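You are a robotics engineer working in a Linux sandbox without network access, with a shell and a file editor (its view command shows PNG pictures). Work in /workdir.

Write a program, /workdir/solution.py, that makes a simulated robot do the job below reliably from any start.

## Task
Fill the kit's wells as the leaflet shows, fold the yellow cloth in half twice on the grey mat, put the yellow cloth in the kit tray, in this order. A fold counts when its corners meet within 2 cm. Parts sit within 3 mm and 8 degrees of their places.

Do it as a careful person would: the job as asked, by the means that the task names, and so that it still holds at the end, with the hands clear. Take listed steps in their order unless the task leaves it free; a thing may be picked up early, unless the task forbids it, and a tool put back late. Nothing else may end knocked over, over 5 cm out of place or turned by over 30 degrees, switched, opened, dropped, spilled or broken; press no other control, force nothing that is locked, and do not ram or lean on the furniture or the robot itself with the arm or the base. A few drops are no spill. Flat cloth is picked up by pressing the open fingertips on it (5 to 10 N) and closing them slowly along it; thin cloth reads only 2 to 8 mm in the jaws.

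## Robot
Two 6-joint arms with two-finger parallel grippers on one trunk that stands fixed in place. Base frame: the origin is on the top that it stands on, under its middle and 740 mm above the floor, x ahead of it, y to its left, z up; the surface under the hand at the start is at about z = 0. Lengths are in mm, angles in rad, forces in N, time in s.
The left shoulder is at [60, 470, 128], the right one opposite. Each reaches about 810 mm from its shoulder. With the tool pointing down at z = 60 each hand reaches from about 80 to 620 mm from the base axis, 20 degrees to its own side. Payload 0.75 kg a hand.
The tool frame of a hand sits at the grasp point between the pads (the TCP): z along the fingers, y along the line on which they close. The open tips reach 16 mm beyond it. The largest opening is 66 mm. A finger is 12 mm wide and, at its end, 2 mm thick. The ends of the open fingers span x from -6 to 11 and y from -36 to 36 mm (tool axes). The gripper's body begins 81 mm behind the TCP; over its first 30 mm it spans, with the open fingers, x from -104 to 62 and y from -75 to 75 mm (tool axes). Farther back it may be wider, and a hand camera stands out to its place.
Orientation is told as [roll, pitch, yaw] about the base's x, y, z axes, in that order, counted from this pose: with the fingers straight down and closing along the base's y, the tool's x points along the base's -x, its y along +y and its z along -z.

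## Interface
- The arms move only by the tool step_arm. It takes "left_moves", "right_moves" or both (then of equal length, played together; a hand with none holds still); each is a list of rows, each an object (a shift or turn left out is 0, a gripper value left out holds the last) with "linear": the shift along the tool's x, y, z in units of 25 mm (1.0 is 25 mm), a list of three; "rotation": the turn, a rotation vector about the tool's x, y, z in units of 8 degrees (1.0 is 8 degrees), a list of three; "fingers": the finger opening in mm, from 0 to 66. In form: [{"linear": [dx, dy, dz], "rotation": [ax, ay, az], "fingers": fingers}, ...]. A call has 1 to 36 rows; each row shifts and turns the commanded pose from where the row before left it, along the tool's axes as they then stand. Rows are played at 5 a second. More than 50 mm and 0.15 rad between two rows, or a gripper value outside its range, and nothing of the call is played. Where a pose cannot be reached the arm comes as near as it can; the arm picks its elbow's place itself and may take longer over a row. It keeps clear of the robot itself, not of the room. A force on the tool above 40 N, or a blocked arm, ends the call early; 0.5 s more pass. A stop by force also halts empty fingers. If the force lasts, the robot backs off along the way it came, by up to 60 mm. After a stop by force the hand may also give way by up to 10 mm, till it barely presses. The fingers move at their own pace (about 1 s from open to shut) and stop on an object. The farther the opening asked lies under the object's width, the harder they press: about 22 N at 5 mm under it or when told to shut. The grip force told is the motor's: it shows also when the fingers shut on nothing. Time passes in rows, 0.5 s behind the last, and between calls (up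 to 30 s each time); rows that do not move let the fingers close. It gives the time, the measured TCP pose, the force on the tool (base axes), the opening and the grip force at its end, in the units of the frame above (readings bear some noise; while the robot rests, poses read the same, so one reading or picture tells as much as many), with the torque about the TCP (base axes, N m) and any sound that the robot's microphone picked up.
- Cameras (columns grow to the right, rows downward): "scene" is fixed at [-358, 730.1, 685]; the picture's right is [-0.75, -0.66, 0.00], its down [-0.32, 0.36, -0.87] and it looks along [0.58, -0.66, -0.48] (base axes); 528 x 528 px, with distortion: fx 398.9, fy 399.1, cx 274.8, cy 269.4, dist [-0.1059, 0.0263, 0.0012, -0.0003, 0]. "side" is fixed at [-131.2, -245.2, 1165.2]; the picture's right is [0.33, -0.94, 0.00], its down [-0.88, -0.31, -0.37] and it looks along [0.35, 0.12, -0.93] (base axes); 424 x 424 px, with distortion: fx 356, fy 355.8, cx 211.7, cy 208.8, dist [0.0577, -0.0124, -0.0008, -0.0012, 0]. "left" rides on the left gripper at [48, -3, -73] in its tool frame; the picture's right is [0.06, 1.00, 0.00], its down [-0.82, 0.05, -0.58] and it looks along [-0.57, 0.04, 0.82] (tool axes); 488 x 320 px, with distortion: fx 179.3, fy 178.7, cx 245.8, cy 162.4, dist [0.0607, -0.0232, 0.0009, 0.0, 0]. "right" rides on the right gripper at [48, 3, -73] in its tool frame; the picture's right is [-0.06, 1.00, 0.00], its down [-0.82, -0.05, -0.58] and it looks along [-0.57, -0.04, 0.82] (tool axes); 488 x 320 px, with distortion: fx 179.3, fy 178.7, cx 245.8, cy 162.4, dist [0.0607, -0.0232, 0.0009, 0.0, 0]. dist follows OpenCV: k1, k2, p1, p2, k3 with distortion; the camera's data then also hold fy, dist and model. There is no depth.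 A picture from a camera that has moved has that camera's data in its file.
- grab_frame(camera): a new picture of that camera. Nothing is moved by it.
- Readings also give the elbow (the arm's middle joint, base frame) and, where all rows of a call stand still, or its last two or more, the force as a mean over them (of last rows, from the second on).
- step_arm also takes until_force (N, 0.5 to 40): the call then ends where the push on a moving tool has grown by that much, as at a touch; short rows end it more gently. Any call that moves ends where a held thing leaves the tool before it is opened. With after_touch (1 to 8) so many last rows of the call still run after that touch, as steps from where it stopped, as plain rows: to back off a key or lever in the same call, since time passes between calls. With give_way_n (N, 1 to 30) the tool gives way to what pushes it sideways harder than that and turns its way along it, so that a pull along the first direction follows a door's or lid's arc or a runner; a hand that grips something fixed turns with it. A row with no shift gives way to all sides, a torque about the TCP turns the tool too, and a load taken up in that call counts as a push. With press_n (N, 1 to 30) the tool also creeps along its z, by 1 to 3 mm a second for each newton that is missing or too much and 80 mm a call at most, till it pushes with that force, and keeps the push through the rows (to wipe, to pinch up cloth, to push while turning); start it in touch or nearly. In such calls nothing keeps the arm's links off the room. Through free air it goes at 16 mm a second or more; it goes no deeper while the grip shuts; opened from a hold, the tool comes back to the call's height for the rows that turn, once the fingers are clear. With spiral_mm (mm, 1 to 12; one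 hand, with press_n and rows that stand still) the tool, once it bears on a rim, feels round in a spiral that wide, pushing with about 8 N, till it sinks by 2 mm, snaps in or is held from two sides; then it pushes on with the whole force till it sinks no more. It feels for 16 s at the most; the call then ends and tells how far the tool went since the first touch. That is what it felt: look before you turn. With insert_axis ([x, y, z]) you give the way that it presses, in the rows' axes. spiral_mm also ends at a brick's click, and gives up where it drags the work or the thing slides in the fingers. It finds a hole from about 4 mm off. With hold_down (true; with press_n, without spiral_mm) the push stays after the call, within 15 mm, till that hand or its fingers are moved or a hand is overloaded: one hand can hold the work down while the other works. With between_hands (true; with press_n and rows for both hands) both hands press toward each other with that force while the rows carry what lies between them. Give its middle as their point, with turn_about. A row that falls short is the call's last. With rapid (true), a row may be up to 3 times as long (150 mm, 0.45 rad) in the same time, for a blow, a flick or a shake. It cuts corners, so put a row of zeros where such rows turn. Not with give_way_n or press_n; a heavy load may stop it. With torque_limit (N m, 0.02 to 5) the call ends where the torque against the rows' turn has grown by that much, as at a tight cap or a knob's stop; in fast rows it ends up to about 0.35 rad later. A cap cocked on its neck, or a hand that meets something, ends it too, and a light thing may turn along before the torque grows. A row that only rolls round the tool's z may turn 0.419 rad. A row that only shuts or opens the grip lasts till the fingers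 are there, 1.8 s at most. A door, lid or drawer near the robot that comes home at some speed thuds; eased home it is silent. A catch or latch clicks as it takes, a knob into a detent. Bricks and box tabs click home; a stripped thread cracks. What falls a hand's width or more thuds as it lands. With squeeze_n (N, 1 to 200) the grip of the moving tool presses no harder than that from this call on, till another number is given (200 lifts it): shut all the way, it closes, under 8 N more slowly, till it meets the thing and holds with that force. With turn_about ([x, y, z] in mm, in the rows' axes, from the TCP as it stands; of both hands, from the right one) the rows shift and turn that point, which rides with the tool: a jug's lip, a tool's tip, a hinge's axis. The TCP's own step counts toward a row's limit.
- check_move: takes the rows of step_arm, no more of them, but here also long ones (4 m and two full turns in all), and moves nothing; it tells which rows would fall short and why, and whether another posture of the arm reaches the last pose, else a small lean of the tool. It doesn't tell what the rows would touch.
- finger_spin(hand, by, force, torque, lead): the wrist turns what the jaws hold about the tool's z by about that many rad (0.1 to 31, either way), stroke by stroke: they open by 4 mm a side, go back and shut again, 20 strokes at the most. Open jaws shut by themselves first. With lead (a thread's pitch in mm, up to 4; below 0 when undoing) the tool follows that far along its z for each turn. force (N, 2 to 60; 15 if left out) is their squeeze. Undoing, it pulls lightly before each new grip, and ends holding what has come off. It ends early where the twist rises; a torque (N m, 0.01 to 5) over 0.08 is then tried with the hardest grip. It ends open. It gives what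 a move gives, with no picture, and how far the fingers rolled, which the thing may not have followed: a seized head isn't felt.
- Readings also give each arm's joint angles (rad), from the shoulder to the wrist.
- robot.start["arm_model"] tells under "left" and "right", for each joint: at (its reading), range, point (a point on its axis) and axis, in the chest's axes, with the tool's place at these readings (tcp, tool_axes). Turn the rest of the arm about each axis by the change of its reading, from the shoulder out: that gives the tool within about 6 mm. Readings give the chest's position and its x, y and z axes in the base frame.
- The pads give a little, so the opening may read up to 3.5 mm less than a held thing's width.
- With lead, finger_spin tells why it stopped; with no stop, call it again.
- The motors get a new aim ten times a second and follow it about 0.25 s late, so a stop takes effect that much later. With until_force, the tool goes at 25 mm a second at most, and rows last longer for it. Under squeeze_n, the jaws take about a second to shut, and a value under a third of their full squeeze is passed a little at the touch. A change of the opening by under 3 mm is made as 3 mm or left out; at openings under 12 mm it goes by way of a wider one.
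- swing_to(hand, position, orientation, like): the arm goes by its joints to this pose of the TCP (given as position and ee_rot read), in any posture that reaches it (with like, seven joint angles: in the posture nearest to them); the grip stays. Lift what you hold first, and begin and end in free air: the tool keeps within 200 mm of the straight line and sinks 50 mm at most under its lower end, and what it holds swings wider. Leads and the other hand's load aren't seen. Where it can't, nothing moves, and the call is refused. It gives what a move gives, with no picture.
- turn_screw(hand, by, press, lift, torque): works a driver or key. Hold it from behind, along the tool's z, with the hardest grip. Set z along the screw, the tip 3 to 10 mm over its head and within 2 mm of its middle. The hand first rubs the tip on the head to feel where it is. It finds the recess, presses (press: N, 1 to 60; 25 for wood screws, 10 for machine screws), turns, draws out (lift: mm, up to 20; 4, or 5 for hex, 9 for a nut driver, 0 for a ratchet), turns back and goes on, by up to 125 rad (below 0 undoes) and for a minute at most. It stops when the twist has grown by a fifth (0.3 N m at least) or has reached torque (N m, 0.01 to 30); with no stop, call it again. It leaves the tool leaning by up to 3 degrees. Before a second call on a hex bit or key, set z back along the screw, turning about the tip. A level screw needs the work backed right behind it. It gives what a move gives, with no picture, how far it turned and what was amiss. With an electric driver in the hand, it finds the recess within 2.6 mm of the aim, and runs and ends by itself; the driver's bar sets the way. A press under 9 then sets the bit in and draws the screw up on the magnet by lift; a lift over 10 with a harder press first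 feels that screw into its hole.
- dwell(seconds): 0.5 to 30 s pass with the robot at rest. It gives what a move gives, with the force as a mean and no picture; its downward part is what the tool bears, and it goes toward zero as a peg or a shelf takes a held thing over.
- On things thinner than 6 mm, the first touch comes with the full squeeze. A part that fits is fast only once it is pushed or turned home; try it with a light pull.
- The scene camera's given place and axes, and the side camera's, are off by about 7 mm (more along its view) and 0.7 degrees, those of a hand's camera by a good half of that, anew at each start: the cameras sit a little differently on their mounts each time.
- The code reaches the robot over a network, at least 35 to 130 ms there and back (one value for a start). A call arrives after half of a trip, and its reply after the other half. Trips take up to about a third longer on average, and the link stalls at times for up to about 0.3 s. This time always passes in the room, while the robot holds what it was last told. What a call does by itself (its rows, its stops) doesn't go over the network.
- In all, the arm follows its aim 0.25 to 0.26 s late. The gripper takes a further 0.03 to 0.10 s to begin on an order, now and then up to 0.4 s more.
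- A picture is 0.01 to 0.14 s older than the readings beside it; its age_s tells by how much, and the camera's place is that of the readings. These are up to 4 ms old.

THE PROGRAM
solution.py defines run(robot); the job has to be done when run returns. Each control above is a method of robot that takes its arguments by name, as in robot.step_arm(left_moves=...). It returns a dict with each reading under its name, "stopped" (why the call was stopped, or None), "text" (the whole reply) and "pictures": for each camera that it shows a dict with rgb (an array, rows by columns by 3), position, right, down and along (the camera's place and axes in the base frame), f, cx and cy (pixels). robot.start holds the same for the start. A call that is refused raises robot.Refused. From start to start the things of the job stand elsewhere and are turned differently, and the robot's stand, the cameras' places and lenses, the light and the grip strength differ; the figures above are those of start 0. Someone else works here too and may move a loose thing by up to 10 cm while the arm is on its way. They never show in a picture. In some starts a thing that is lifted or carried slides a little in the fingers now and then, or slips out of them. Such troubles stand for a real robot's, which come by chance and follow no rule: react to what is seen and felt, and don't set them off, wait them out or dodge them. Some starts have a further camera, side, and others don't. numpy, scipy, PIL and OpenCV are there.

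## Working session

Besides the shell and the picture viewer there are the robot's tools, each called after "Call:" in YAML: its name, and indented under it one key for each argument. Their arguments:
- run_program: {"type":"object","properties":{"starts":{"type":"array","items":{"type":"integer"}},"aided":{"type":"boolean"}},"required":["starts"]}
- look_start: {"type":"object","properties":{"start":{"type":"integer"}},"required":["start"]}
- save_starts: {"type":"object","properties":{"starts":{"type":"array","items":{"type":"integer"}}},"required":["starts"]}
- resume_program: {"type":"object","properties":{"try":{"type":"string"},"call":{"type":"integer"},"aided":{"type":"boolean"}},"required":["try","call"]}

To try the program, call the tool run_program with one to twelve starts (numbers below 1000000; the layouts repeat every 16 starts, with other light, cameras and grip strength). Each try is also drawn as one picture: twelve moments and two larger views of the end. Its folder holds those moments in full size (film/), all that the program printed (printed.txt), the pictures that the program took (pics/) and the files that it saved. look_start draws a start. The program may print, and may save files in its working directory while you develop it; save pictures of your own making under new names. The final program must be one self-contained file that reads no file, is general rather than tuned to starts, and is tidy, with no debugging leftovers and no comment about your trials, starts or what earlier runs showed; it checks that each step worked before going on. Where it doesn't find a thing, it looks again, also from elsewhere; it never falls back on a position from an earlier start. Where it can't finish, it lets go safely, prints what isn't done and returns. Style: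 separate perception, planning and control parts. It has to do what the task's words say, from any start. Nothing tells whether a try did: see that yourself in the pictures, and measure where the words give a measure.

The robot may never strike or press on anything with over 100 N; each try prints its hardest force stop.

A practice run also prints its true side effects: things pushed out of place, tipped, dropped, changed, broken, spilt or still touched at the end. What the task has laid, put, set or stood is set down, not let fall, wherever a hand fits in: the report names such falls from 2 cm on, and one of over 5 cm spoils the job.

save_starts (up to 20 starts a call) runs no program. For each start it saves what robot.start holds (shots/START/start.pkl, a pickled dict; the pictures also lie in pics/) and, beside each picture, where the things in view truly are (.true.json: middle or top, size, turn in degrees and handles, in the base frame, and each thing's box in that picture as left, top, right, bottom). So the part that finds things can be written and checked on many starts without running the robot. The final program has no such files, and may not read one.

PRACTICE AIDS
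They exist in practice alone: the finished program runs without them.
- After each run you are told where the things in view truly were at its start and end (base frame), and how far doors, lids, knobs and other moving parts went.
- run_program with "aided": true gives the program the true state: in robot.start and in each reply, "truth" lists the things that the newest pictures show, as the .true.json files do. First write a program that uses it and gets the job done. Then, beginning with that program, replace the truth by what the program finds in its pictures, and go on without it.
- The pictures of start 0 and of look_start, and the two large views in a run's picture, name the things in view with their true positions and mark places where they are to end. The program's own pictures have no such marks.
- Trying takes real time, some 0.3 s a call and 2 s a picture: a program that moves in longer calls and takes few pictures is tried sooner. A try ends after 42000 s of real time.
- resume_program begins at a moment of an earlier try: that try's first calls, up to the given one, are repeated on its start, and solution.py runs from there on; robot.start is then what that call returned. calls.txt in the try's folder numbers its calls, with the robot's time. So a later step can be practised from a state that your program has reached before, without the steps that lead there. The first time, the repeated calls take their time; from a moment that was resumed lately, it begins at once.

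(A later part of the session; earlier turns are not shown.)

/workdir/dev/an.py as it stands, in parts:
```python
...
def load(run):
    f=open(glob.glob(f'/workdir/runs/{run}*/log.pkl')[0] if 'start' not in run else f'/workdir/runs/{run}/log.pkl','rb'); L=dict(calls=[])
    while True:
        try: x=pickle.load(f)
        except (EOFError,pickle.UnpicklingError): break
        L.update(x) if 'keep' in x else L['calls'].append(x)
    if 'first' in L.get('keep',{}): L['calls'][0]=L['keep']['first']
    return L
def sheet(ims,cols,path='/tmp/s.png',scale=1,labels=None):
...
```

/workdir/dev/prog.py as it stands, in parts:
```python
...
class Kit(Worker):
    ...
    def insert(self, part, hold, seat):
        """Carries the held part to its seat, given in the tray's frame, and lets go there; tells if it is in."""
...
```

```bash
cd /workdir && cat dev/snaps.py dev/an.py dev/calls.py && grep -h "TRIAL\|RESULT1 \|touch.*l \[" runs/035_start*/log.txt | grep -B1 "TRIAL\|RESULT1 " | cut -c1-260 | head -120
```

```text
import sys; sys.path.insert(0,'/workdir/dev')
from an import *
# usage: snaps.py pattern cols RUN...
ims=[];lab=[]
for run in sys.argv[3:]:
    L=load(run)
    for tag,a,b in sorted(L['keep'].get('snaps',[])+L['keep'].get('looks',[]),key=lambda t:t[1]):
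        if __import__('re').search(sys.argv[1],tag):
            for c in L['calls'][a:b]:
                if c['name']=='grab_frame' and c['kw']['camera'] in('left','right'):
                    ims.append(np.asarray(c['reply']['pictures'][c['kw']['camera']]['rgb'])[:260,50:440]); lab.append(f"{run[9:]} {tag} {c['kw']['camera'][0]}")
sheet(ims,int(sys.argv[2]),labels=lab)
import sys,pickle,glob
sys.path.insert(0,'/workdir/dev')
import numpy as np, cv2
from prog import *
import prog as P
np.set_printoptions(precision=1,suppress=True,linewidth=200)
def load(run):
    f=open(glob.glob(f'/workdir/runs/{run}*/log.pkl')[0] if 'start' not in run else f'/workdir/runs/{run}/log.pkl','rb'); L=dict(calls=[])
    while True:
        try: x=pickle.load(f)
        except (EOFError,pickle.UnpicklingError): break
        L.update(x) if 'keep' in x else L['calls'].append(x)
    if 'first' in L.get('keep',{}): L['calls'][0]=L['keep']['first']
    return L
def sheet(ims,cols,path='/tmp/s.png',scale=1,labels=None):
    ims=[np.clip(i,0,255).astype(np.uint8) for i in ims]
    ims=[np.dstack([i]*3) if i.ndim==2 else i for i in ims]
    if scale!=1: ims=[cv2.resize(i,None,fx=scale,fy=scale,interpolation=cv2.INTER_CUBIC if scale>1 else cv2.INTER_AREA) for i in ims]
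    h=max(i.shape[0] for i in ims); w=max(i.shape[1] for i in ims); rows=-(-len(ims)//cols)
    S=np.zeros((rows*h,cols*w,3),np.uint8)
    for k,i in enumerate(ims):
        i=i.copy()
        if labels: cv2.putText(i,str(labels[k]),(3,14),0,0.45,(255,0,255),1)
        S[k//cols*h:k//cols*h+i.shape[0],k%cols*w:k%cols*w+i.shape[1]]=i
    cv2.imwrite(path,S[...,::-1])
def dots(im,px,col=(255,0,0),s=1,r=1):
    for p in np.reshape(px,(-1,2)):
        if abs(p).max()<5000: cv2.circle(im,tuple(int(round(v*16)) for v in ((p+.5)*s-.5)),int(r*16),col,-1,cv2.LINE_AA,4)
def big(v,s): return cv2.resize(np.clip(v.rgb,0,255).astype(np.uint8),None,fx=s,fy=s,interpolation=cv2.INTER_CUBIC)
def grabs(L,cam=None):
    return [(i,c) for i,c in enumerate(L['calls']) if c['name']=='grab_frame' and (cam is None or c['kw']['camera']==cam)]
def rebuild(L,upto=None):
    """driver + hand views from a log"""
    class R: start=L['calls'][0]['reply']
    d=Driver(R()); views=[]; mounts={'left':[],'right':[]}
    for i,c in enumerate(L['calls'][:upto]):
        if c['name']=='grab_frame':
            cam=c['kw']['camera']; v=View(c['reply']['pictures'][cam]); v.index=i; v.truth=c['truth']
            if cam in d.hands:
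                h=d.hands[cam]; v.hand=cam; v.gap=h.gap; mounts[cam].append(h.read.inverse()*v.read_pose); views.append(v)
        elif 'left_position' in c['reply']: d.take(c['reply'])
    for n,a in d.arms.items():
        if mounts[n]: a.mount=Pose(np.mean([m.p for m in mounts[n]],0),Rotation.from_matrix([m.R for m in mounts[n]]).mean().as_matrix())
    for v in views: a=d.arms[v.hand]; v.joints=a.read_joints(v.read_pose*a.mount.inverse())
    return d,views
def calibrated(run):
    """log, scene, all hand views with calibrated poses"""
    L=load(run); d,views=rebuild(L); arms=L['keep']['arms']
    for v in views:
        a=arms[v.hand]; v.joints=a.read_joints(v.read_pose*a.mount.inverse()); v.pose=a.true_pose(v.joints)*a.true_mount(); v.hide_fingers(a.true_mount())
    return L,L['keep']['scene'],views
import sys; sys.path.insert(0,'/workdir/dev')
from an import *
L=load(sys.argv[1]); hand=sys.argv[2]; a,b=map(float,sys.argv[3:5]); arm=L['keep']['arms'][hand]
for i,c in enumerate(L['calls']):
    r=c['reply']
    if a<=c['time']<=b and hand+'_position' in r and (hand+'_moves' in c['kw'] or c['name']!='step_arm'):
        e=r[hand+'_ee_rot']; p=arm.true_pose(arm.read_joints(tool_pose(r[hand+'_position'],e[2],e[1],e[0])))
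        rows=c['kw'].get(hand+'_moves',[]); s=np.sum([x.get('linear',[0,0,0]) for x in rows],0)*25
        print(i,round(c['time'],1),c['name'][:4],len(rows),s,[k for k in c['kw'] if 'moves' not in k][:1],'tip',p(TIP),'f',np.array(r[hand+'_wrist_force']),r[hand+'_finger_gap'],(r.get('stopped') or '')[15:70])
[198 266s] touch r [-1.6  1.4  1.3] l [-0.4  0.4  2.2]
[219 301s] RESULT1 pairs [9, 9, 291, 294, 295, 298] C [[-133, 148, 3], [-127, -146, 12], [-128, -143, 4], [-125, 152, 2]] sides [148.9, 299.9, 147.5, 300.8] 0.6 4.2 quad [[-131, -149], [18, -149], [16, 151], [-131, 152]]
[228 316s] touch l [-1.9  1.1  2.2] r [0.3 0.5 2.2]
[233 326s] TRIAL row3 A spans (294, 295) (259, 269) (261, 272) [('l', 9, 2.0), ('r', 8, 5.5)] lifted [('l', np.float64(14.1), 2.0), ('r', np.float64(12.9), 5.1)]
[246 360s] touch l [-1.6 -0.1  2. ]
[251 371s] TRIAL row-4 B spans (282, 292) (260, 282) (254, 284) [('l', 15, 5.9)] lifted [('l', np.float64(16.9), 2.0), ('r', np.float64(220.2), 65.9)]
[262 385s] touch l [0.7 1.2 3.6]
[267 395s] TRIAL row6 C spans (274, 289) (254, 284) (260, 288) [('l', 15, 5.5)] lifted [('l', np.float64(13.4), 2.0), ('r', np.float64(220.3), 65.9)]
[288 423s] touch r [ 2.2 -0.3  4.2] l [-3.4  0.4  1.2]
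[293 433s] TRIAL row0 A spans (277, 290) (263, 277) (260, 277) [('r', 6, 4.7), ('l', 10, 4.7)] lifted [('l', np.float64(18.2), 2.0), ('r', np.float64(14.0), 4.3)]
--
[234 341s] touch r [-1.2  0.3  1.4] l [-0.6  0.1  2.2]
[255 382s] RESULT1 pairs [2, 7, 294, 295, 297, 299] C [[-133, 143, 4], [-122, -152, 6], [-122, -151, 4], [-128, 147, 1]] sides [145.6, 294.3, 148.7, 300.4] 1.5 4.9 quad [[-125, -155], [21, -147], [12, 147], [-137, 145]]
[269 408s] touch l [-1.6  0.5  1.9]
[274 420s] TRIAL row3 D spans (295, 297) (261, 272) (261, 272) [('l', 8, 3.1)] lifted [('l', np.float64(14.1), 1.7), ('r', np.float64(8.9), 4.8)]
[285 436s] touch l [-0.2  0.   3. ]
[290 448s] TRIAL row-4 C spans (273, 286) (249, 259) (244, 256) [('l', 14, 4.8)] lifted [('l', np.float64(12.9), 4.8), ('r', np.float64(209.2), 66.0)]
[300 460s] touch l [-4.1  2.2  1.1]
[305 468s] TRIAL row-7 A spans (267, 277) (248, 259) (234, 249) [('l', 7, 8.2)] lifted [('l', np.float64(15.1), 1.7), ('r', np.float64(209.1), 66.0)]
[329 498s] touch r [ 1.7 -1.   5.9] l [-2.6 -0.5  2.1]
[334 510s] TRIAL row0 A spans (259, 272) (256, 272) (255, 272) [('r', 6, 3.4), ('l', 12, 3.7)] lifted [('l', np.float64(16.7), 2.7), ('r', np.float64(13.4), 3.4)]
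--
[203 295s] touch r [-0.3 -1.1  1.3] l [-0.1  0.4  1.9]
[224 330s] RESULT1 pairs [3, 7, 296, 296, 298, 298] C [[-134, 150, 3], [-133, -146, 9], [-130, -148, 3], [-131, 150, 1]] sides [148.3, 292.6, 147.2, 298.0] 1.6 3.7 quad [[-136, -150], [12, -145], [11, 147], [-136, 148]]
[237 349s] touch l [-2.   1.4  2.2]
[242 359s] TRIAL row3 D spans (296, 298) (262, 281) (261, 282) [('l', 9, 2.9)] lifted [('l', np.float64(15.6), 2.9), ('r', np.float64(10.2), 2.9)]
[254 375s] touch l [-1.2  0.6  1.4]
[259 386s] TRIAL row-4 A spans (277, 294) (258, 294) (256, 294) [('l', 5, 2.5)] lifted [('l', np.float64(16.1), 2.5), ('r', np.float64(215.8), 65.9)]
[280 413s] touch r [0.7 0.5 1.3] l [-1.9  1.4  2. ]
[285 423s] TRIAL row0 B spans (273, 295) (243, 271) (245, 273) [('r', 17, 2.2), ('l', 12, 4.0)] lifted [('l', np.float64(16.1), 2.2), ('r', np.float64(8.0), 2.2)]
--
[245 354s] touch r [-0.8 -1.8  2.1] l [ 0.4 -0.5  2.7]
[266 390s] RESULT1 pairs [3, 3, 296, 297, 298, 299] C [[-123, 145, 3], [-115, -152, 6], [-116, -154, 4], [-121, 144, 1]] sides [146.3, 292.2, 146.8, 299.6] 1.9 4.7 quad [[-116, -153], [30, -146], [21, 146], [-125, 146]]
--
[210 304s] touch r [ 1.7 -0.1  1.7] l [0.  0.1 2.2]
[231 340s] RESULT1 pairs [7, 11, 293, 294, 299, 300] C [[-123, -153, 9], [-119, -147, 1], [-127, 147, 2], [-133, 145, 5]] sides [145.6, 291.2, 147.9, 301.3] 2.5 4.9 quad [[-126, -154], [19, -146], [12, 146], [-136, 147]]
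[240 354s] touch r [ 0.9 -0.4  2.2] l [-2.8  0.9  1.8]
[245 361s] TRIAL row0 A spans (299, 294) (261, 262) (257, 259) [('r', 10, 3.6), ('l', 9, 3.2)] lifted [('l', np.float64(16.0), 3.2), ('r', np.float64(13.8), 3.6)]
--
[229 324s] touch r [-0.8  1.8  2.3] l [0.3 1.4 2.3]
[250 360s] RESULT1 pairs [1, 5, 296, 296, 297, 297] C [[-134, 145, 3], [-127, -151, 5], [-127, -151, 4], [-130, 146, 1]] sides [147.3, 295.2, 148.4, 297.3] 1.2 4.0 quad [[-129, -152], [18, -150], [12, 145], [-136, 145]]
--
[216 337s] touch r [-1.5 -1.3  4.4] l [1.1 0.6 2.3]
[237 372s] RESULT1 pairs [7, 11, 292, 293, 298, 299] C [[-126, 152, 1], [-132, 146, 9], [-124, -147, 8], [-126, -146, 1]] sides [148.2, 293.0, 143.0, 300.9] 1.9 7.7 quad [[-130, -151], [18, -144], [8, 149], [-135, 150]]
[246 387s] touch r [ 1.4 -0.8  1.5] l [-2.3  0.5  2. ]
[251 398s] TRIAL row0 A spans (293, 298) (257, 266) (255, 264) [('r', 11, 6.7), ('l', 7, 4.6)] lifted [('l', np.float64(18.2), 4.3), ('r', np.float64(9.7), 3.5)]
--
[217 309s] touch r [-1.8  0.4  2. ] l [-0.  -0.6  2.7]
[238 342s] RESULT1 pairs [3, 7, 293, 294, 299, 300] C [[-126, -152, 3], [-127, -150, 1], [-131, 148, 4], [-134, 143, 7]] sides [146.4, 292.9, 148.6, 301.3] 2.0 4.9 quad [[-131, -155], [15, -146], [11, 146], [-137, 146]]
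[251 367s] touch l [-3.1  0.3  2.5]
[256 378s] TRIAL row3 D spans (294, 299) (248, 263) (246, 262) [('l', 10, 4.3)] lifted [('l', np.float64(14.1), 4.2), ('r', np.float64(10.2), 3.0)]
[269 406s] touch l [-0.4 -0.7  3.4]
[274 416s] TRIAL row-4 C spans (274, 287) (245, 260) (242, 258) [('l', 15, 4.8)] lifted [('l', np.float64(14.9), 4.6), ('r', np.float64(208.5), 66.0)]
[284 430s] touch l [-3.   0.6  1.3]
[289 441s] TRIAL row-7 A spans (271, 281) (246, 262) (248, 262) [('l', 10, 3.2)] lifted [('l', np.float64(15.1), 3.0), ('r', np.float64(208.8), 66.0)]
[312 470s] touch l [-2.2  1.5  2.7] r [3.3 0.7 4. ]
[317 481s] TRIAL row0 A spans (270, 279) (255, 268) (255, 267) [('l', 12, 4.0), ('r', 8, 4.6)] lifted [('l', np.float64(15.0), 2.7), ('r', np.float64(15.6), 4.3)]
--
[296 430s] touch r [-0.5 -0.2  1.6] l [0.7 0.2 2.5]
[317 467s] RESULT1 pairs [4, 4, 295, 296, 298, 299] C [[-133, 149, 2], [-129, -146, 7], [-130, -150, 5], [-129, 149, 1]] sides [146.8, 297.4, 148.3, 300.1] 1.7 3.2 quad [[-131, -150], [16, -150], [14, 148], [-134, 150]]
```

```bash
cd /workdir && cat src/10_geometry.py src/50_paths.py
```

```text
"""Fill the cleaning kit's wells, fold the yellow cloth twice and lay it in the kit tray.

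The file has five parts: geometry and the known shapes, perception, planning, control, and the job
that ties them together.  Lengths are in mm, angles in rad unless a name says otherwise.
"""
import copy
import itertools
from dataclasses import dataclass, field

import cv2
import numpy as np
from scipy.ndimage import gaussian_filter1d, map_coordinates, minimum_filter1d
from scipy.spatial import cKDTree
from scipy.spatial.transform import Rotation

# ======================================================================================
# Geometry and known shapes
# ======================================================================================

X, Y, Z = np.eye(3)
DEG = np.pi / 180
POINTING_DOWN = np.diag([-1.0, 1.0, -1.0])


class Unfinished(Exception):
    """A step of the job could not be done."""


class Hindered(Unfinished):
    """A move could not be made as planned; another may do."""


def rotation(vector):
    return cv2.Rodrigues(np.asarray(vector, float))[0]


def rotation_vector(matrix):
    return Rotation.from_matrix(matrix).as_rotvec()


def norm(vectors):
    return np.linalg.norm(vectors, axis=-1)


def unit(vectors):
    vectors = np.asarray(vectors, float)
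    return vectors / np.maximum(norm(vectors), 1e-9)[..., None]


def wrap(angle):
    return (angle + np.pi) % (2 * np.pi) - np.pi


def heading(angle):
    """Level unit vectors at these angles from the x axis."""
    return np.stack([np.cos(angle), np.sin(angle), np.zeros_like(angle, float)], -1)


def bearing(vector):
    return np.arctan2(vector[1], vector[0])


def at_height(point, z):
    return np.array([point[0], point[1], z], float)


def grid(*axes):
    return np.array(list(itertools.product(*axes)), float)


class Pose:
    """A rigid placement; calling it maps points from its own frame to the outer one."""

    def __init__(self, p=(0, 0, 0), R=np.eye(3)):
        self.p, self.R = np.array(p, float), np.array(R, float)

    def __call__(self, points):
        return np.asarray(points, float) @ self.R.T + self.p

    def __mul__(self, other):
        return Pose(self(other.p), self.R @ other.R)

    def inverse(self):
        return Pose(-self.R.T @ self.p, self.R.T)

    def shifted(self, shift):
        return Pose(self.p + shift, self.R)

    def nudged(self, twist):
        """Shifted by twist[:3] and turned about its own origin by twist[3:]."""
        return Pose(self.p + twist[:3], rotation(twist[3:]) @ self.R)

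    @property
    def yaw(self):
        return bearing(self.R[:, 0])

    @property
    def facing(self):
        """The yaw of a tool pose: the way that the hand's camera looks."""
        return wrap(bearing(self.R[:, 1]) - np.pi / 2)


def placed(x, y, yaw):
    """The pose of a thing that stands on the table."""
    return Pose([x, y, 0], rotation(yaw * Z))


def tool_pose(position, yaw, pitch=0.0, roll=0.0):
    """A tool pose; with no pitch and roll the fingers point down, and the camera looks along yaw."""
    return Pose(position, Rotation.from_euler("xyz", [roll, pitch, yaw]).as_matrix() @ POINTING_DOWN)


def robust_fit(residuals, start, prior, spread, scale, rounds=5):
    """Gauss-Newton fit that plays down residuals beyond scale; prior and spread hold each unknown."""
    x = np.array(start, float)
    for _ in range(rounds):
        r = residuals(x)
        jacobian = np.array([residuals(x + step) - r for step in np.diag(spread * 1e-3)]).T * 1e3
        weight = 1 / (scale ** 2 + r ** 2) / 4
        hessian = jacobian.T @ (jacobian * weight[:, None]) + np.eye(len(x))
        x = x - spread * np.linalg.solve(hessian, jacobian.T @ (weight * r) + (x - prior) / spread)
    return x


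class Arm:
    """Kinematics of one arm, and the errors by which its true pose differs from the one read.

    The errors are six joint offsets, two bends under the arm's weight, the shift and tilt of its
    foot and the shift and turn of the hand's camera.
    """

    ERROR_SPREAD = np.r_[np.array([1.5, 1, 1, 3, 2, 3, 0.5, 0.5]) * DEG, 3, 3, 2, 0.2 * DEG, 0.2 * DEG,
                         4, 4, 4, np.full(3, 0.4 * DEG)]

    def __init__(self, model, chest):
        joints = [0, 1, 3, 4, 5, 6]
        shoulder, elbow, wrist = np.array(model["point"])[[1, 3, 5]]
        self.shoulder = shoulder + chest
        self.upper, self.fore = norm(elbow - shoulder), norm(wrist - elbow)
        self.hand = norm(model["tcp"] - wrist)
        outward = np.cross(model["axis"][1], Z)
        self.bend = np.arctan2((elbow - shoulder) @ outward, (elbow - shoulder)[2]) - model["at"][1]
        self.limits = np.array(model["range"])[joints]
        self.errors = np.zeros(len(self.ERROR_SPREAD))
        self.mount = None

    def elbow_and_wrist(self, q):
        outward = heading(q[0])
        upper, fore = q[1] + self.bend, q[1] + q[2]
        elbow = self.shoulder + self.upper * (np.sin(upper) * outward + np.cos(upper) * Z)
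        return elbow, elbow + self.fore * (np.sin(fore) * outward + np.cos(fore) * Z)

    def read_pose(self, q):
        """The tool pose that the robot tells at these joint angles."""
        R = (rotation(q[0] * Z) @ rotation((q[1] + q[2]) * Y)
             @ rotation(q[3] * Z) @ rotation(q[4] * Y) @ rotation(q[5] * Z))
        return Pose(self.elbow_and_wrist(q)[1] + self.hand * R[:, 2], R)

    def read_joints(self, pose):
        """Inverse of read_pose, elbow up and wrist bent down; the arm is stretched if too short."""
        wrist = pose.p - self.hand * pose.R[:, 2] - self.shoulder
        reach = norm(wrist)
        cosines = np.array([self.upper ** 2 + reach ** 2 - self.fore ** 2, self.fore ** 2 + reach ** 2 - self.upper ** 2])
        raised, lowered = np.arccos(np.clip(cosines / (2 * reach * np.array([self.upper, self.fore])), -1, 1))
        waist, slope = bearing(wrist), np.arccos(wrist[2] / reach)
        shoulder, fore = slope - raised - self.bend, slope + lowered
        W = (rotation(waist * Z) @ rotation(fore * Y)).T @ pose.R
        return np.array([waist, shoulder, fore - shoulder, np.arctan2(W[1, 2], W[0, 2]),
                         np.arccos(np.clip(W[2, 2], -1, 1)), np.arctan2(W[2, 1], -W[2, 0])])

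    def levers(self, q):
        """How far the arm's weight hangs out from the shoulder and from the elbow, about 0 to 1."""
        fore = np.sin(q[1] + q[2])
        return np.array([0.6 * np.sin(q[1] + self.bend) + 0.4 * fore, fore])

    def joint_errors(self, q, errors):
        return errors[:6] + np.r_[0, errors[6:8] * (self.levers(q) - [0.5, 0.9]), 0, 0, 0]

    def foot_error(self, errors):
        tilt = rotation([errors[11], errors[12], 0])
        return Pose(errors[8:11] + self.shoulder - tilt @ self.shoulder, tilt)

    def true_pose(self, q, errors=None):
        errors = self.errors if errors is None else errors
        return self.foot_error(errors) * self.read_pose(q + self.joint_errors(q, errors))

    def true_mount(self, errors=None):
        """The hand camera's pose in the tool frame."""
        return self.mount.nudged((self.errors if errors is None else errors)[13:])

    def joints(self, pose):
        """The joint readings at which the tool truly has this pose."""
        q = self.read_joints(self.foot_error(self.errors).inverse() * pose)
        return q - self.joint_errors(q, self.errors)

    def margin(self, q):
        """The least angle left to a joint's end, a stretched elbow or a straight wrist."""
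        return min((q - self.limits[:, 0]).min(), (self.limits[:, 1] - q).min(),
                   q[2] - self.bend - 0.2, q[4] - 0.2, 2.0 - abs(q[3]))

    def within_reach(self, q):
        return np.clip(q, np.maximum(self.limits[:, 0] + 0.02, [-9, -9, self.bend + 0.1, -9, -9, -9]), self.limits[:, 1] - 0.02)

    def surfaces(self, q, body):
        """Points on the forearm and those of body, given in the tool frame: where they truly are, and where the robot takes them to be."""
        elbow, wrist = self.elbow_and_wrist(q)
        side = np.cross(Z, heading(q[0]))
        under = unit(np.cross(wrist - elbow, side))
        forearm = np.linspace(elbow, wrist, 14)[:, None] + 35 * np.array([side, -side, under, -under])
        return np.array([np.r_[pose(body), forearm.reshape(-1, 3)] for pose in (self.true_pose(q), self.read_pose(q))])


# A finger's cross-sections in the tool frame: z, least x, greatest x, thickness beyond the opening.
FINGER_SECTIONS = [(16, -1, 9, 2), (-10, -10, 17, 12), (-40, -20, 34, 24), (-70, -20, 30, 24)]
# A finger as the hand's camera sees it: two convex pieces, with y counted from the opening.
FINGER_PIECES = np.array([[(9.3, 0, 16.3), (-1, 0, 16.3), (9.3, 2, 16.3), (15, 11, -10), (17.5, 17, -27), (-25, 5, -60), (0, 30, -55)],
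                          [(17, 14, -20), (17.5, 17, -27), (20, 30, -36), (17, 60, -40), (-20, 110, -58), (-25, 5, -60), (0, 5, -20)]])
TIP = np.array([4.0, 0.0, 16.0])
PAD = np.array([4.0, 0.0, 10.0])
FULL_GAP = 66.0

TRAY_RIM = np.array([133.4, 127.8, 30.4])
TRAY_FOOT = np.array([130.2, 126.1, 5.0])
TRAY_INSIDE = np.array([129.2, 123.5])
TRAY_FLOOR = 4.0
FOAM_FRONT, FOAM_TOP = 65.7, 28.5
WELLS_X = 100.5
MAT_HALF = np.array([310.0, 460.0, 0.0])
LEAFLET_HALF = np.array([96.5, 210.0, 0.0])
LEAFLET_HEIGHT = 265.0
CLOTH_SIDE = 300.0


def hand_points(gap):
    """Points on those faces of a hand that can meet something, in the tool frame."""
    sections = np.array(FINGER_SECTIONS[::-1], float)
    fingers = []
    for z in (16, 7, -2, -11, -21, -32, -44, -57):
        low, high, thick = (np.interp(z, sections[:, 0], column) for column in sections.T[1:])
        sides = gap / 2 + np.linspace(0, thick, 2 + int(thick / 13))
        fingers.append(grid(np.linspace(low, high, 2 + int((high - low) / 13)), np.r_[sides, -sides], [z]))
    wrist = [48 * heading(np.arange(12) * np.pi / 6) + z * Z for z in (-125, -160, -195, -230)]
    return np.concatenate(fingers + wrist + [grid(np.linspace(-22, 28, 5), np.linspace(-78, 78, 13), [-72]),
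                                             grid([40, 52, 64], [-18, -6, 6, 18], [-68]),
                                             grid(np.linspace(-112, -36, 7), np.linspace(-33, 33, 6), [-85]),
                                             grid([-112, 66], [-30, 0, 30], [-115, -145])])


# ======================================================================================
# Planning: paths
# ======================================================================================

def between(arm, start, end):
    """A function that gives the poses on the straight way from start (0) to end (1), and the turn on it.

    The tool spins about its own axis the way round that the wrist allows.
    """
    swing = np.cross(start.R[:, 2], end.R[:, 2])
    swing = unit(swing) * np.arctan2(norm(swing), start.R[:, 2] @ end.R[:, 2])
    spin = rotation_vector((rotation(swing) @ start.R).T @ end.R)[2]
    first, last = arm.joints(start), arm.joints(end)
    allowed = (last[5] - first[5]) - (last[0] - first[0])
    spin += 2 * np.pi * np.round((allowed - spin) / (2 * np.pi))

    def pose(share):
        return Pose(start.p + share * (end.p - start.p), rotation(share * swing) @ start.R @ rotation(share * spin * Z))
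    return pose, np.hypot(norm(swing), spin)


def nearest_on_path(poses, point):
    """The pose on the lines through these poses that lies nearest to a point."""
    options = []
    for start, end in zip(poses, poses[1:]):
        line = end.p - start.p
        share = np.clip((point - start.p) @ line / max(line @ line, 1e-9), 0, 1)
        options.append(Pose(start.p + share * line, start.R @ rotation(share * rotation_vector(start.R.T @ end.R))))
    return min(options, key=lambda pose: norm(pose.p - point))


def joint_paths(arms, routes, speed):
    """Joint angles for each row of routes that are passed together, leg by leg, easing in and out."""
    count = max(len(route) for route in routes.values())
    routes = {name: route + route[-1:] * (count - len(route)) for name, route in routes.items()}
    legs, rows = [], []
    for index in range(count - 1):
        ways = {name: between(arms[name], *route[index:index + 2]) for name, route in routes.items()}
        length = max(norm(route[index + 1].p - route[index].p) for route in routes.values())
        legs.append({name: way[0] for name, way in ways.items()})
        rows.append(max(length / min(speed / 5, 42), max(way[1] for way in ways.values()) / 0.12, 1e-6))
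    ends = np.r_[0, np.cumsum(rows)]
    pace = np.ones(int(np.ceil(ends[-1])) + (ends[-1] > 1))
    pace[[0, -1]] = 0.5
    paths = {name: [] for name in routes}
    for time in np.cumsum(pace) / pace.sum() * ends[-1]:
        index = min(np.searchsorted(ends, time) - 1, count - 2)
        for name, path in paths.items():
            path.append(arms[name].joints(legs[index][name]((time - ends[index]) / rows[index])))
    return paths


# ======================================================================================
# Planning: keeping clear of things
# ======================================================================================

# The robot's own mast and arm feet: x, y, radius and height.
ROBOT_FOOTPRINTS = [(0, 0, 51, 42), (0, 0, 45, 120), (-18, 0, 38, 600), (60, 470, 108, 18), (60, -470, 108, 18),
                    (60, 470, 80, 200), (60, -470, 80, 200)]


def round_things(scene, points, margin, without):
    """Upright cylinders, as x, y, radius and height, that make up the robot and the parts within a margin of the points."""
    discs = list(ROBOT_FOOTPRINTS)
    for part, pose in scene.parts.items():
        if part not in without:
            lean = norm(pose.R[:2, 2])
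            for z in np.linspace(part.height, 0, 9):
                radius = max(part.radius_at(z - 8 * (z > 8)), 5)
                discs.append((*pose(z * Z)[:2], radius, pose(z * Z)[2] + lean * radius))
    discs = np.array(discs, float)
    outside = np.maximum(points.min(0)[:2] - discs[:, :2], discs[:, :2] - points.max(0)[:2]).max(1)
    return discs[(outside < discs[:, 2] + margin) & (points[:, 2].min() < discs[:, 3] + margin)]


def needed_lift(scene, points, margin, without=()):
    """How far each set of points has to rise to keep a margin from all on the table."""
    flat = points.reshape(-1, 3)
    top = np.full(len(flat), -float(margin))
    if scene.tray not in without:
        on_tray = (abs(scene.tray.inverse()(flat)[:, :2]) < TRAY_RIM[:2] + margin).all(1)
        top[on_tray] = TRAY_RIM[2]
    x, y, _ = abs(scene.leaflet.inverse()(flat)).T - (margin + 4)
    top = np.maximum(top, np.where((y < LEAFLET_HALF[1]) & (x < LEAFLET_HALF[0]), LEAFLET_HEIGHT * (1 - np.maximum(x, 0) / LEAFLET_HALF[0]), -margin))
    for x, y, radius, height in round_things(scene, flat, margin, without):
        near = (flat[:, 0] - x) ** 2 + (flat[:, 1] - y) ** 2 < (radius + margin) ** 2
        top[near] = np.maximum(top[near], height)
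    return np.maximum(top + margin - flat[:, 2], 0).reshape(points.shape[:-1]).max(-1)


def room_for(scene, points, without=(), most=16.0):
    """The margin, from 0 to most, that each set of points keeps from all on the table; 0 too if it dips into the table."""
    flat = points.reshape(-1, 3)
    z = flat[:, 2]
    room = np.where(z < 0, 0, most)
    if scene.tray not in without:
        x, y, _ = local = scene.tray.inverse()(flat).T
        in_bay = np.min([TRAY_INSIDE[0] + x, FOAM_FRONT - x, TRAY_INSIDE[1] - abs(y)], 0) * (z > TRAY_FLOOR)
        room = np.minimum(room, np.maximum((abs(local.T) - TRAY_RIM).max(1), in_bay))
    x, y, _ = abs(scene.leaflet.inverse()(flat)).T - 4
    slope = LEAFLET_HEIGHT / LEAFLET_HALF[0]
    room = np.minimum(room, np.max([y - LEAFLET_HALF[1], z - LEAFLET_HEIGHT, (z - LEAFLET_HEIGHT + slope * x) / np.hypot(1, slope)], 0))
    for x, y, radius, height in round_things(scene, flat, most, without):
        room = np.minimum(room, np.maximum(np.hypot(flat[:, 0] - x, flat[:, 1] - y) - radius, z - height))
    return np.maximum(room, 0).reshape(points.shape[:-1]).min(-1)


def room_beside(other, surfaces, most=16.0):
    """The same for the margin of each of an arm's surfaces from the other arm's, both as they are and as the robot takes them."""
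    distances = [cKDTree(other[kind]).query(surfaces[..., kind, :, :], distance_upper_bound=most + 15)[0].min(-1) for kind in (0, 1)]
    return np.clip(np.min(distances, 0) - 14, 0, most)


def route_over(arm, scene, start, end, body, margin, without=(), via=None):
    """Poses from above start to above end, as low as the points of body, in the tool frame, can pass."""
    way, turn = between(arm, start, end)
    shares = np.linspace(0, 1, 3 + int(max(norm(end.p - start.p), 100 * turn) / 15))
    bend = np.zeros(3) if via is None else via
    poses = [way(share).shifted(np.sin(np.pi * share) * bend) for share in shares]
    lifts = needed_lift(scene, np.array([pose(body) for pose in poses]), margin, without)
    heights = np.array([pose.p[2] for pose in poses]) + lifts
    apart = np.maximum(abs(np.arange(len(poses))[:, None] - np.arange(len(poses))) - 2, 0)
    heights = (heights - 18 * apart).max(1)
    return [Pose(at_height(pose.p, z), pose.R) for pose, z in zip(poses, heights)]


def lowest_route(arm, scene, start, end, body, margin, without=()):
    """Of the straight route and some bent ones within reach, the one that stays lowest."""
    aside = unit(np.cross(end.p - start.p, Z))
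    routes = [route_over(arm, scene, start, end, body, margin, without, bend * aside) for bend in (0, 25, -25, 50, -50, 85, -85)]

    def cost(route):
        points = np.array([pose.p for pose in route])
        beyond_reach = min(arm.margin(arm.joints(pose)) for pose in route) < 0
        return 1e3 * beyond_reach + points[:, 2].max() + points[:, 2].mean() + 0.1 * norm(np.diff(points, axis=0)).sum()
    return min(routes, key=cost)


def swing_rows(arm, postures):
    """Joint angles for each row of a swing that takes the joints evenly from each posture to the next."""
    rows = []
    for start, end in zip(postures, postures[1:]):
        poses = [arm.read_pose(q) for q in np.linspace(start, end, 13)]
        steps = [first.inverse() * second for first, second in zip(poses, poses[1:])]
        count = 12 * max(max(norm(step.p) / 42, norm(rotation_vector(step.R)) / 0.12) for step in steps)
        rows += list(np.linspace(start, end, int(count) + 2)[1:])
    return rows


def free_swing(arm, scene, start, end, body, other):
    """The rows of a swing from one posture to another, by way of higher and drawn-back poses if room needs that."""
    def retreat(q, rise, back, ahead):
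        pose = arm.true_pose(q)
        return arm.within_reach(arm.joints(pose.shifted(rise * Z + ahead * X + back * unit((arm.shoulder - pose.p) * [1, 1, 0]))))

    def room(rows):
        surfaces = np.array([arm.surfaces(q, body) for q in rows])
        return np.min([room_for(scene, surfaces[:, 0]), room_beside(other, surfaces), surfaces[:, 0, :, 2].min(1) - 30], 0).min()

    enough, best = min(room([start, end]), 14) - 1, (-np.inf, None)
    for first, last in sorted(itertools.product([(0, 0, 0), (70, 0, 0), (70, 90, 0), (160, 0, 0), (160, 160, 0), (60, 40, 120)], repeat=2), key=np.sum):
        rows = swing_rows(arm, [start] + [retreat(q, *way) for q, way in ((start, first), (end, last)) if any(way)] + [end])
        best = max(best, (room(rows), rows), key=lambda option: option[0])
        if best[0] >= enough:
            break
    if best[0] < min(enough, 3):
        raise Hindered("there is no clear way for a hand")
    return best[1]


# ======================================================================================
# Planning: grasps
# ======================================================================================

YAWS = np.arange(-180, 180, 15) * DEG


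def open_gap(part):
    return min(2 * part.radius_at(part.grip_height) + 20, FULL_GAP)


def release_gap(part):
    return max(2 * part.radius_at(part.grip_height), 2 * part.radii[-1]) + 9


def merits(arm, scene, poses, gap, without):
    """How good each tool pose is, by its room and by the arm's ease there and above it; very low if impossible."""
    room = room_for(scene, np.array([pose(hand_points(gap)) for pose in poses]), without)
    joints = np.array([arm.joints(pose) for pose in poses])
    ease = np.array([min(arm.margin(q), arm.margin(arm.joints(pose.shifted(70 * Z)))) for q, pose in zip(joints, poses)])
    return room + 12 * np.minimum(ease, 0.35) - 1e3 * ((room < 2) | (ease < 0.03)), joints


def plan_transfer(arm, scene, part):
    """The best tool pose to grasp a standing part with, and the part's pose in its well that goes with it."""
    standing, best = scene.parts[part], (-500, None, None)
    for pitch in np.array([0, -12, 12, -25, -38, -50]) * DEG:
        grasps = [tool_pose(standing(part.grip_height * Z), yaw, pitch) * Pose(-PAD) for yaw in YAWS]
        seats = [scene.tray * part.well * placed(0, 0, yaw) for yaw in YAWS]
        hold = tool_pose(part.grip_height * Z, 0, pitch) * Pose(-PAD)
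        picking, from_joints = merits(arm, scene, grasps, open_gap(part), [part])
        placing, to_joints = merits(arm, scene, [seat * hold for seat in seats], release_gap(part), [part, scene.tray])
        merit = picking[:, None] + placing - 2 * abs(from_joints[:, 5:] - to_joints[:, 5]) - 10 * abs(pitch) - 0.5 * abs(to_joints[:, 5])
        pick, place = np.unravel_index(merit.argmax(), merit.shape)
        if merit[pick, place] > best[0]:
            best = merit[pick, place], grasps[pick], seats[place]
    if best[1] is None:
        raise Unfinished(f"the hand can't get at the {part.name}")
    return best[1:]


# Spots from which views take in all the table that the right hand works on.
SEARCH_SPOTS = np.array([(380, -380, 0), (320, -60, 0), (150, -220, 0), (260, 120, 0), (330, -540, 0), (520, -330, 0)], float)


def lookouts(arm, spot):
    """Two tool poses from which the hand's camera sees a spot of the table from different sides."""
    outward, chosen = bearing(spot - arm.shoulder), []
    for turn in (-35 * DEG, 35 * DEG):
        options = [tool_pose(at_height(spot - back * heading(outward + turn * share), 215), outward + turn * share, pitch * DEG)
                   for back, pitch, share in ((30, 5, 1), (90, -10, 1), (160, -25, 0.6), (260, -35, 0.3))]
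        chosen += [pose for pose in options if arm.margin(arm.joints(pose)) > 0.08 and norm((pose.p - arm.shoulder)[:2]) > 200][:1]
    return chosen
```

```bash
cd /workdir && grep -h "" runs/034_start92/log.txt | tail -22 | cut -c1-330; echo; grep -h "" runs/034_start93/log.txt | tail -16 | cut -c1-330; echo; for r in runs/033* runs/034*; do grep -q "fold2 pinch" $r/log.txt && echo $r && grep -B3 "fold2 pinch" $r/log.txt | cut -c1-200; done
```

```text
[217 314s] bare 1308 0
[221 319s] touch r [-1.3 -0.8  2.8] l [-0.3  1.   2.2]
[223 328s] pinched r 8N gap 2.9 l 11N gap 2.9
[224 328s] fold1 pinch [[115, 60, 1], [375, 42, 10], [401, 339, 1], [140, 358, 1]] [[270, 325, 2], [248, 74, 4]] [2.9, 2.9]
[226 333s] fold1 hang [[12, 76, 18], [41, 67, 15], [212, 299, 21], [204, 302, 22]] [[183, 288, 155], [33, 90, 147]] [2.9, 2.9]
[229 338s] landed {'right': (array([-0.1, -0.8, -2.4]), 2.9), 'left': (array([ 0.4, -0.1, -1.3]), 2.9)}
[230 338s] fold1 land [[55, 41, 3], [57, 39, 1], [235, 279, 2], [231, 280, 3]] [[326, 182, 6], [175, -19, 5]] [2.9, 2.9]
[242 353s] LOOK fold1 4 [[61, 30, 2], [60, 32, 1], [232, 277, 3], [228, 277, 3]] [2, 4, 297, 298, 299, 300] 0.52 11.0 | seen 49 [147, 293, 148, 303] 2 4 MB 279
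[242 353s] RESULT1 pairs [2, 4, 297, 298, 299, 300] C [[-120, -155, 2], [-122, -154, 1], [-132, 145, 3], [-135, 143, 3]] sides [146.6, 293.0, 148.2, 302.6] 2.1 4.3 quad [[-122, -158], [24, -146], [12, 147], [-136, 144]]
[242 353s] edge -0.32006381855163113 width 147.6109753820289
[242 353s] PLAN (-66, {'right': (array([228.2,  21.9,   9. ]), array([-20.,  14., -97.]), array([-19.,  15., -97.])), 'left': (array([130.8,  98. ,   9. ]), array([ 30., -20., -93.]), array([ 10.,  -8., -99.]))})
[246 366s] bare 1692 0
[247 366s] bare 1683 0
[251 371s] touch r [ 0.6 -0.3  3.2] l [3.3 0.6 2.6]
[253 380s] pinched r 10N gap 3.2 l 8N gap 3.6
[256 380s] fold2 pinch [[69, 47, 2], [68, 36, 1], [231, 266, 4], [220, 262, 3]] [[150, 149, 5], [252, 79, 5]] [3.6, 3.2]
[260 384s] fold2 hang [[236, 226, 21], [256, 161, 1], [249, 180, 1], [245, 247, 25]] [[241, 240, 155], [336, 161, 155]] [2.2, 2.9]
[263 390s] landed {'right': (array([-2.2, -0.5, -2.5]), 2.9), 'left': (array([-0.8,  0.6, -1.4]), 2.2)}
[264 390s] fold2 land [[198, 193, 1], [260, 164, 1], [272, 191, 4], [217, 200, 2]] [[130, 99, 8], [226, 21, 6]] [2.2, 2.9]
[275 404s] LOOK fold2 4 [[198, 194, 1], [260, 164, 1], [274, 193, 1], [216, 200, 2]] [19, 31, 57, 59, 69, 76] 0.29 30.0 | seen 27 [163, 170, 155, 139] 8 22 MB 279
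[275 404s] RESULT2 pairs [19, 31, 57, 59, 69, 76] C [[-117, -68, 1], [-132, -1, 1], [-163, -7, 1], [-133, -58, 2]] sides [154.7, 139.2, 162.9, 170.0] 10.1 22.0 quad [[-139, -67], [16, -68], [25, 71], [-135, 103]]
[275 404s] real 2083

[249 369s] fold1 land [[232, 276, 3], [56, 39, 3], [57, 40, 2], [235, 280, 1]] [[324, 182, 8], [176, -17, 8]] [2.9, 2.8]
[261 385s] LOOK fold1 4 [[232, 276, 3], [56, 39, 3], [57, 40, 2], [235, 280, 1]] [2, 5, 293, 294, 298, 299] 0.52 10.0 | seen 49 [149, 293, 148, 301] 3 6 MB 279
[261 385s] RESULT1 pairs [2, 5, 293, 294, 298, 299] C [[-131, 144, 3], [-129, -150, 3], [-129, -149, 2], [-131, 149, 1]] sides [148.9, 293.2, 147.6, 301.3] 2.6 6.3 quad [[-135, -154], [14, -148], [14, 145], [-134, 148]]
[261 385s] edge -1.0474563428456776 width 149.25911507422944
[261 385s] PLAN (-69, {'right': (array([228.6,  21.6,   9. ]), array([-10.,   7., -99.]), array([   0.,    0., -100.])), 'left': (array([129.9,  98.7,   9. ]), array([ 29., -21., -93.]), array([ 19., -15., -97.]))})
[265 399s] bare 1467 0
[266 399s] bare 1642 0
[273 407s] touch r [ 0.3 -0.2  5.2] l [1.7 0.7 2.3]
[275 418s] pinched r 5N gap 3.6 l 6N gap 3.1
[278 418s] fold2 pinch [[221, 263, 1], [62, 59, 3], [61, 55, 3], [240, 270, 1]] [[146, 157, 4], [247, 79, 3]] [3.1, 3.6]
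[282 422s] fold2 hang [[253, 244, 24], [237, 231, 23], [260, 174, 1], [265, 180, 1]] [[241, 241, 156], [337, 162, 160]] [2.2, 3.5]
[285 427s] landed {'right': (array([-0. ,  1. ,  2.4]), 3.8), 'left': (array([-0.6, -0.4, -0.6]), 2.3)}
[286 427s] fold2 land [[213, 204, 3], [201, 199, 1], [262, 182, 1], [279, 192, 3]] [[129, 98, 8], [229, 23, 11]] [2.3, 3.8]
[297 442s] LOOK fold2 4 [[214, 204, 3], [201, 199, 1], [262, 182, 1], [279, 192, 3]] [14, 20, 53, 63, 66, 78] 0.3 28.0 | seen 28 [140, 169, 173, 148] 7 25 MB 279
[297 442s] RESULT2 pairs [14, 20, 53, 63, 66, 78] C [[-135, -61, 3], [-123, -68, 1], [-147, -10, 1], [-165, -3, 3]] sides [148.3, 140.3, 168.9, 172.7] 17.5 24.6 quad [[-132, -65], [16, -71], [19, 69], [-146, 107]]
[297 442s] real 2224

runs/033_start74
[229 354s] touch left [ 0.2 -2.9  2.4] [-0.4  1.   9.8]
[231 360s] STOP stopped in row 8 (right hand): the held thing left the tool; the commanded pose is now the measured one
[232 367s] pinched r [-1.   0.6  1.8] 8N gap 4.2 l [1.9 2.4 1.7] 9N gap 2.7
[235 367s] fold2 pinch [[231, 255, 6], [80, 42, 11], [54, 58, 1], [208, 273, 2]] [[135, 159, 4], [251, 79, 2]] [2.7, 4.2]
runs/033_start75
[215 301s] touch right [-1.   0.6  4.2] [-1.5 -3.5  4.5]
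[215 301s] touch left [0.7 0.6 2.9] [-0.5  2.2  7.2]
[217 311s] pinched r [2.2 0.3 1.8] 5N gap 3.0 l [ 1.2 -0.9  2.6] 10N gap 6.5
[220 311s] fold2 pinch [[240, 248, 3], [71, 65, 10], [62, 51, 4], [205, 265, 1]] [[143, 161, 6], [245, 86, 3]] [6.5, 3.0]
runs/033_start76
[271 439s] touch right [-0.4 -0.1  2.3] [ 5.  11.1  4.6]
[271 439s] touch left [ 0.4 -0.8  2.5] [-0.9  1.4 10.3]
[273 448s] pinched r [0.6 2.1 2.2] 5N gap 4.9 l [1.5 0.4 2.2] 6N gap 7.2
[276 448s] fold2 pinch [[70, 54, 4], [70, 53, 1], [231, 270, 1], [215, 262, 3]] [[152, 156, 4], [253, 84, 3]] [7.2, 4.9]
runs/033_start77
[287 459s] touch right [-0.8  0.7  2.4] [-2.8 -5.3  4.8]
[287 459s] touch left [ 0.8 -0.2  2.4] [-2.3  0.8  7.5]
[289 470s] pinched r [1.6 0.1 2. ] 8N gap 5.2 l [ 1.1 -1.2  2. ] 6N gap 4.3
[292 470s] fold2 pinch [[246, 264, 1], [79, 49, 4], [73, 40, 3], [209, 265, 1]] [[151, 163, 4], [249, 86, 4]] [4.3, 5.2]
runs/033_start78
[213 306s] touch right [0.1 0.1 2.2] [-0.2  1.   2.1]
[213 306s] touch left [ 0.5 -3.   3. ] [-1.7  1.   9.9]
[215 316s] pinched r [0.  1.3 1.7] 2N gap 4.8 l [2.8 1.8 2.3] 7N gap 3.6
[218 316s] fold2 pinch [[241, 255, 4], [82, 63, 12], [60, 89, 7], [227, 271, 2]] [[150, 164, 5], [251, 82, 3]] [3.6, 4.8]
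runs/033_start79
[226 309s] touch right [-0.   2.   8.4] [0.7 1.9 2.8]
[226 309s] touch left [ 0.6 -0.6  2. ] [-0.1  3.2 10.9]
[228 318s] pinched r [-0.6  3.   2.5] 3N gap 4.6 l [ 1.3 -0.   1.7] 6N gap 3.2
[231 318s] fold2 pinch [[219, 263, 3], [61, 60, 13], [56, 58, 5], [224, 266, 2]] [[145, 154, 4], [247, 81, 3]] [3.2, 4.6]
runs/033_start80
[214 308s] touch right [0.  0.3 3.5] [2.1 3.  2. ]
[214 308s] touch left [ 0.2 -0.3  2.9] [-1.5  0.9  7.4]
[216 321s] pinched r [0.9 0.6 2.8] 4N gap 2.6 l [1.1 0.2 2.5] 6N gap 3.0
[219 321s] fold2 pinch [[234, 257, 4], [79, 50, 14], [50, 70, 1], [212, 275, 2]] [[137, 167, 5], [248, 82, 3]] [3.0, 2.6]
runs/033_start82
[292 442s] touch right [1.2 3.2 5.4] [1.8 4.2 2.9]
[292 442s] touch left [ 1.3 -0.5  3.5] [-1.2  2.9 11.9]
[294 451s] pinched r [ 0.2 -0.5  3.4] 2N gap 2.0 l [ 2.6 -0.4  2.8] 8N gap 3.5
[297 451s] fold2 pinch [[215, 252, 1], [63, 40, 3], [149, -31, 3], [254, 237, 2]] [[138, 149, 5], [259, 69, 2]] [3.5, 2.0]
runs/033_start83
[242 356s] touch right [-2.5  0.1  3.2] [4.  6.1 1.5]
[242 356s] touch left [ 0.6 -1.7  3.6] [0.  0.8 9.1]
[244 366s] pinched r [1.1 4.4 1.4] 4N gap 5.0 l [2.4 1.  2.9] 9N gap 2.8
[247 366s] fold2 pinch [[223, 257, 3], [83, 38, 10], [64, 39, 3], [189, 257, 5]] [[142, 144, 5], [250, 76, 2]] [2.8, 5.0]
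runs/033_start84
[193 276s] touch right [0.5 0.7 1.8] [-1.4 -1.3  2.7]
[193 276s] touch left [-0.1 -1.2  3.5] [-0.8  1.4  9.2]
[195 286s] pinched r [0.  0.5 1.4] 5N gap 3.0 l [1.6 0.5 3.3] 7N gap 4.0
[198 286s] fold2 pinch [[224, 266, 3], [69, 59, 14], [74, 52, 6], [229, 266, 2]] [[150, 154, 5], [254, 82, 3]] [4.0, 3.0]
runs/034_start85
[279 395s] bare 1723 0
[284 400s] touch r [ 3.5 -1.5  7.6] l [ 2.7 -0.2  3.4]
[286 409s] pinched r 1N gap 4.6 l 9N gap 6.5
[289 409s] fold2 pinch [[224, 268, 2], [68, 60, 9], [66, 56, 5], [227, 269, 2]] [[152, 160, 6], [249, 81, 3]] [6.5, 4.6]
runs/034_start86
[249 367s] bare 1593 0
[254 373s] touch l [1.8 1.  2.2] r [0.8 0.2 1.5]
[256 382s] pinched l 4N gap 3.1 r 9N gap 4.8
[259 382s] fold2 pinch [[80, 37, 3], [81, 33, 1], [227, 258, 2], [218, 258, 1]] [[153, 142, 4], [257, 75, 2]] [3.1, 4.8]
runs/034_start88
[263 391s] bare 1562 0
[266 396s] touch r [-0.9 -0.2  0.6] l [3.4 1.3 2.2]
[268 402s] pinched r 5N gap 3.1 l 7N gap 4.2
[271 402s] fold2 pinch [[224, 277, 4], [68, 70, 4], [66, 68, 3], [227, 281, 1]] [[152, 169, 5], [251, 94, 3]] [4.2, 3.1]
runs/034_start92
[247 366s] bare 1683 0
[251 371s] touch r [ 0.6 -0.3  3.2] l [3.3 0.6 2.6]
[253 380s] pinched r 10N gap 3.2 l 8N gap 3.6
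[256 380s] fold2 pinch [[69, 47, 2], [68, 36, 1], [231, 266, 4], [220, 262, 3]] [[150, 149, 5], [252, 79, 5]] [3.6, 3.2]
runs/034_start93
[266 399s] bare 1642 0
[273 407s] touch r [ 0.3 -0.2  5.2] l [1.7 0.7 2.3]
[275 418s] pinched r 5N gap 3.6 l 6N gap 3.1
[278 418s] fold2 pinch [[221, 263, 1], [62, 59, 3], [61, 55, 3], [240, 270, 1]] [[146, 157, 4], [247, 79, 3]] [3.1, 3.6]
```

```bash
cd /workdir && python3 dev/snaps.py "peek row(0|3)" 4 035_start100 035_start101 035_start103 035_start105 035_start96 035_start98
```

```text
(no output)
```

View /tmp/s.png

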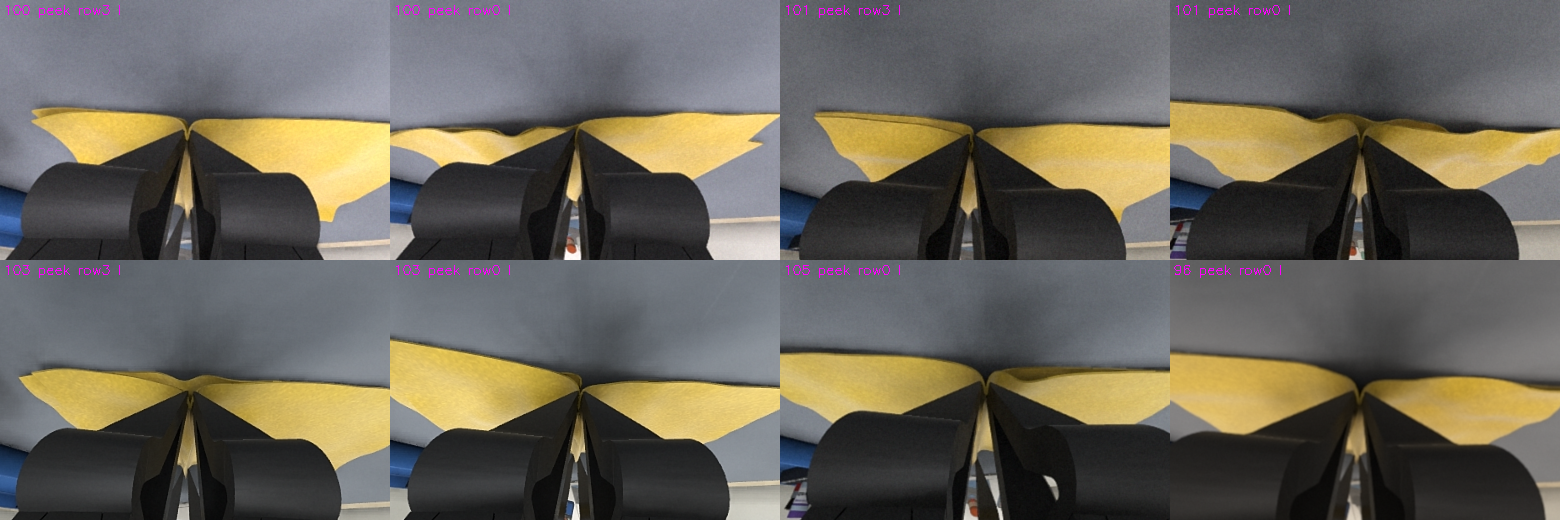

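```bash
cd /workdir && cat > dev/peek.py <<'E'
import sys,re; sys.path.insert(0,'/workdir/dev')
from an import *
ims=[];lab=[]
for run in sys.argv[3:]:
    L=load(run)
    for tag,a,b in L['keep'].get('snaps',[]):
        if re.search(sys.argv[1],tag):
            for c in L['calls'][a:b]:
                if c['name']=='grab_frame' and c['kw']['camera']=='left':
                    im=np.asarray(c['reply']['pictures']['left']['rgb'])[95:165,150:330].astype(float)
                    ims.append(cv2.resize(np.clip(im*1.25,0,255),None,fx=3,fy=3,interpolation=cv2.INTER_CUBIC)); lab.append(f"{run[9:]} {tag}")
sheet(ims,int(sys.argv[2]),labels=lab)
E
python3 dev/peek.py peek 3 035_start100 035_start101 035_start103 035_start105 035_start96 035_start98
```

```text
(no output)
```

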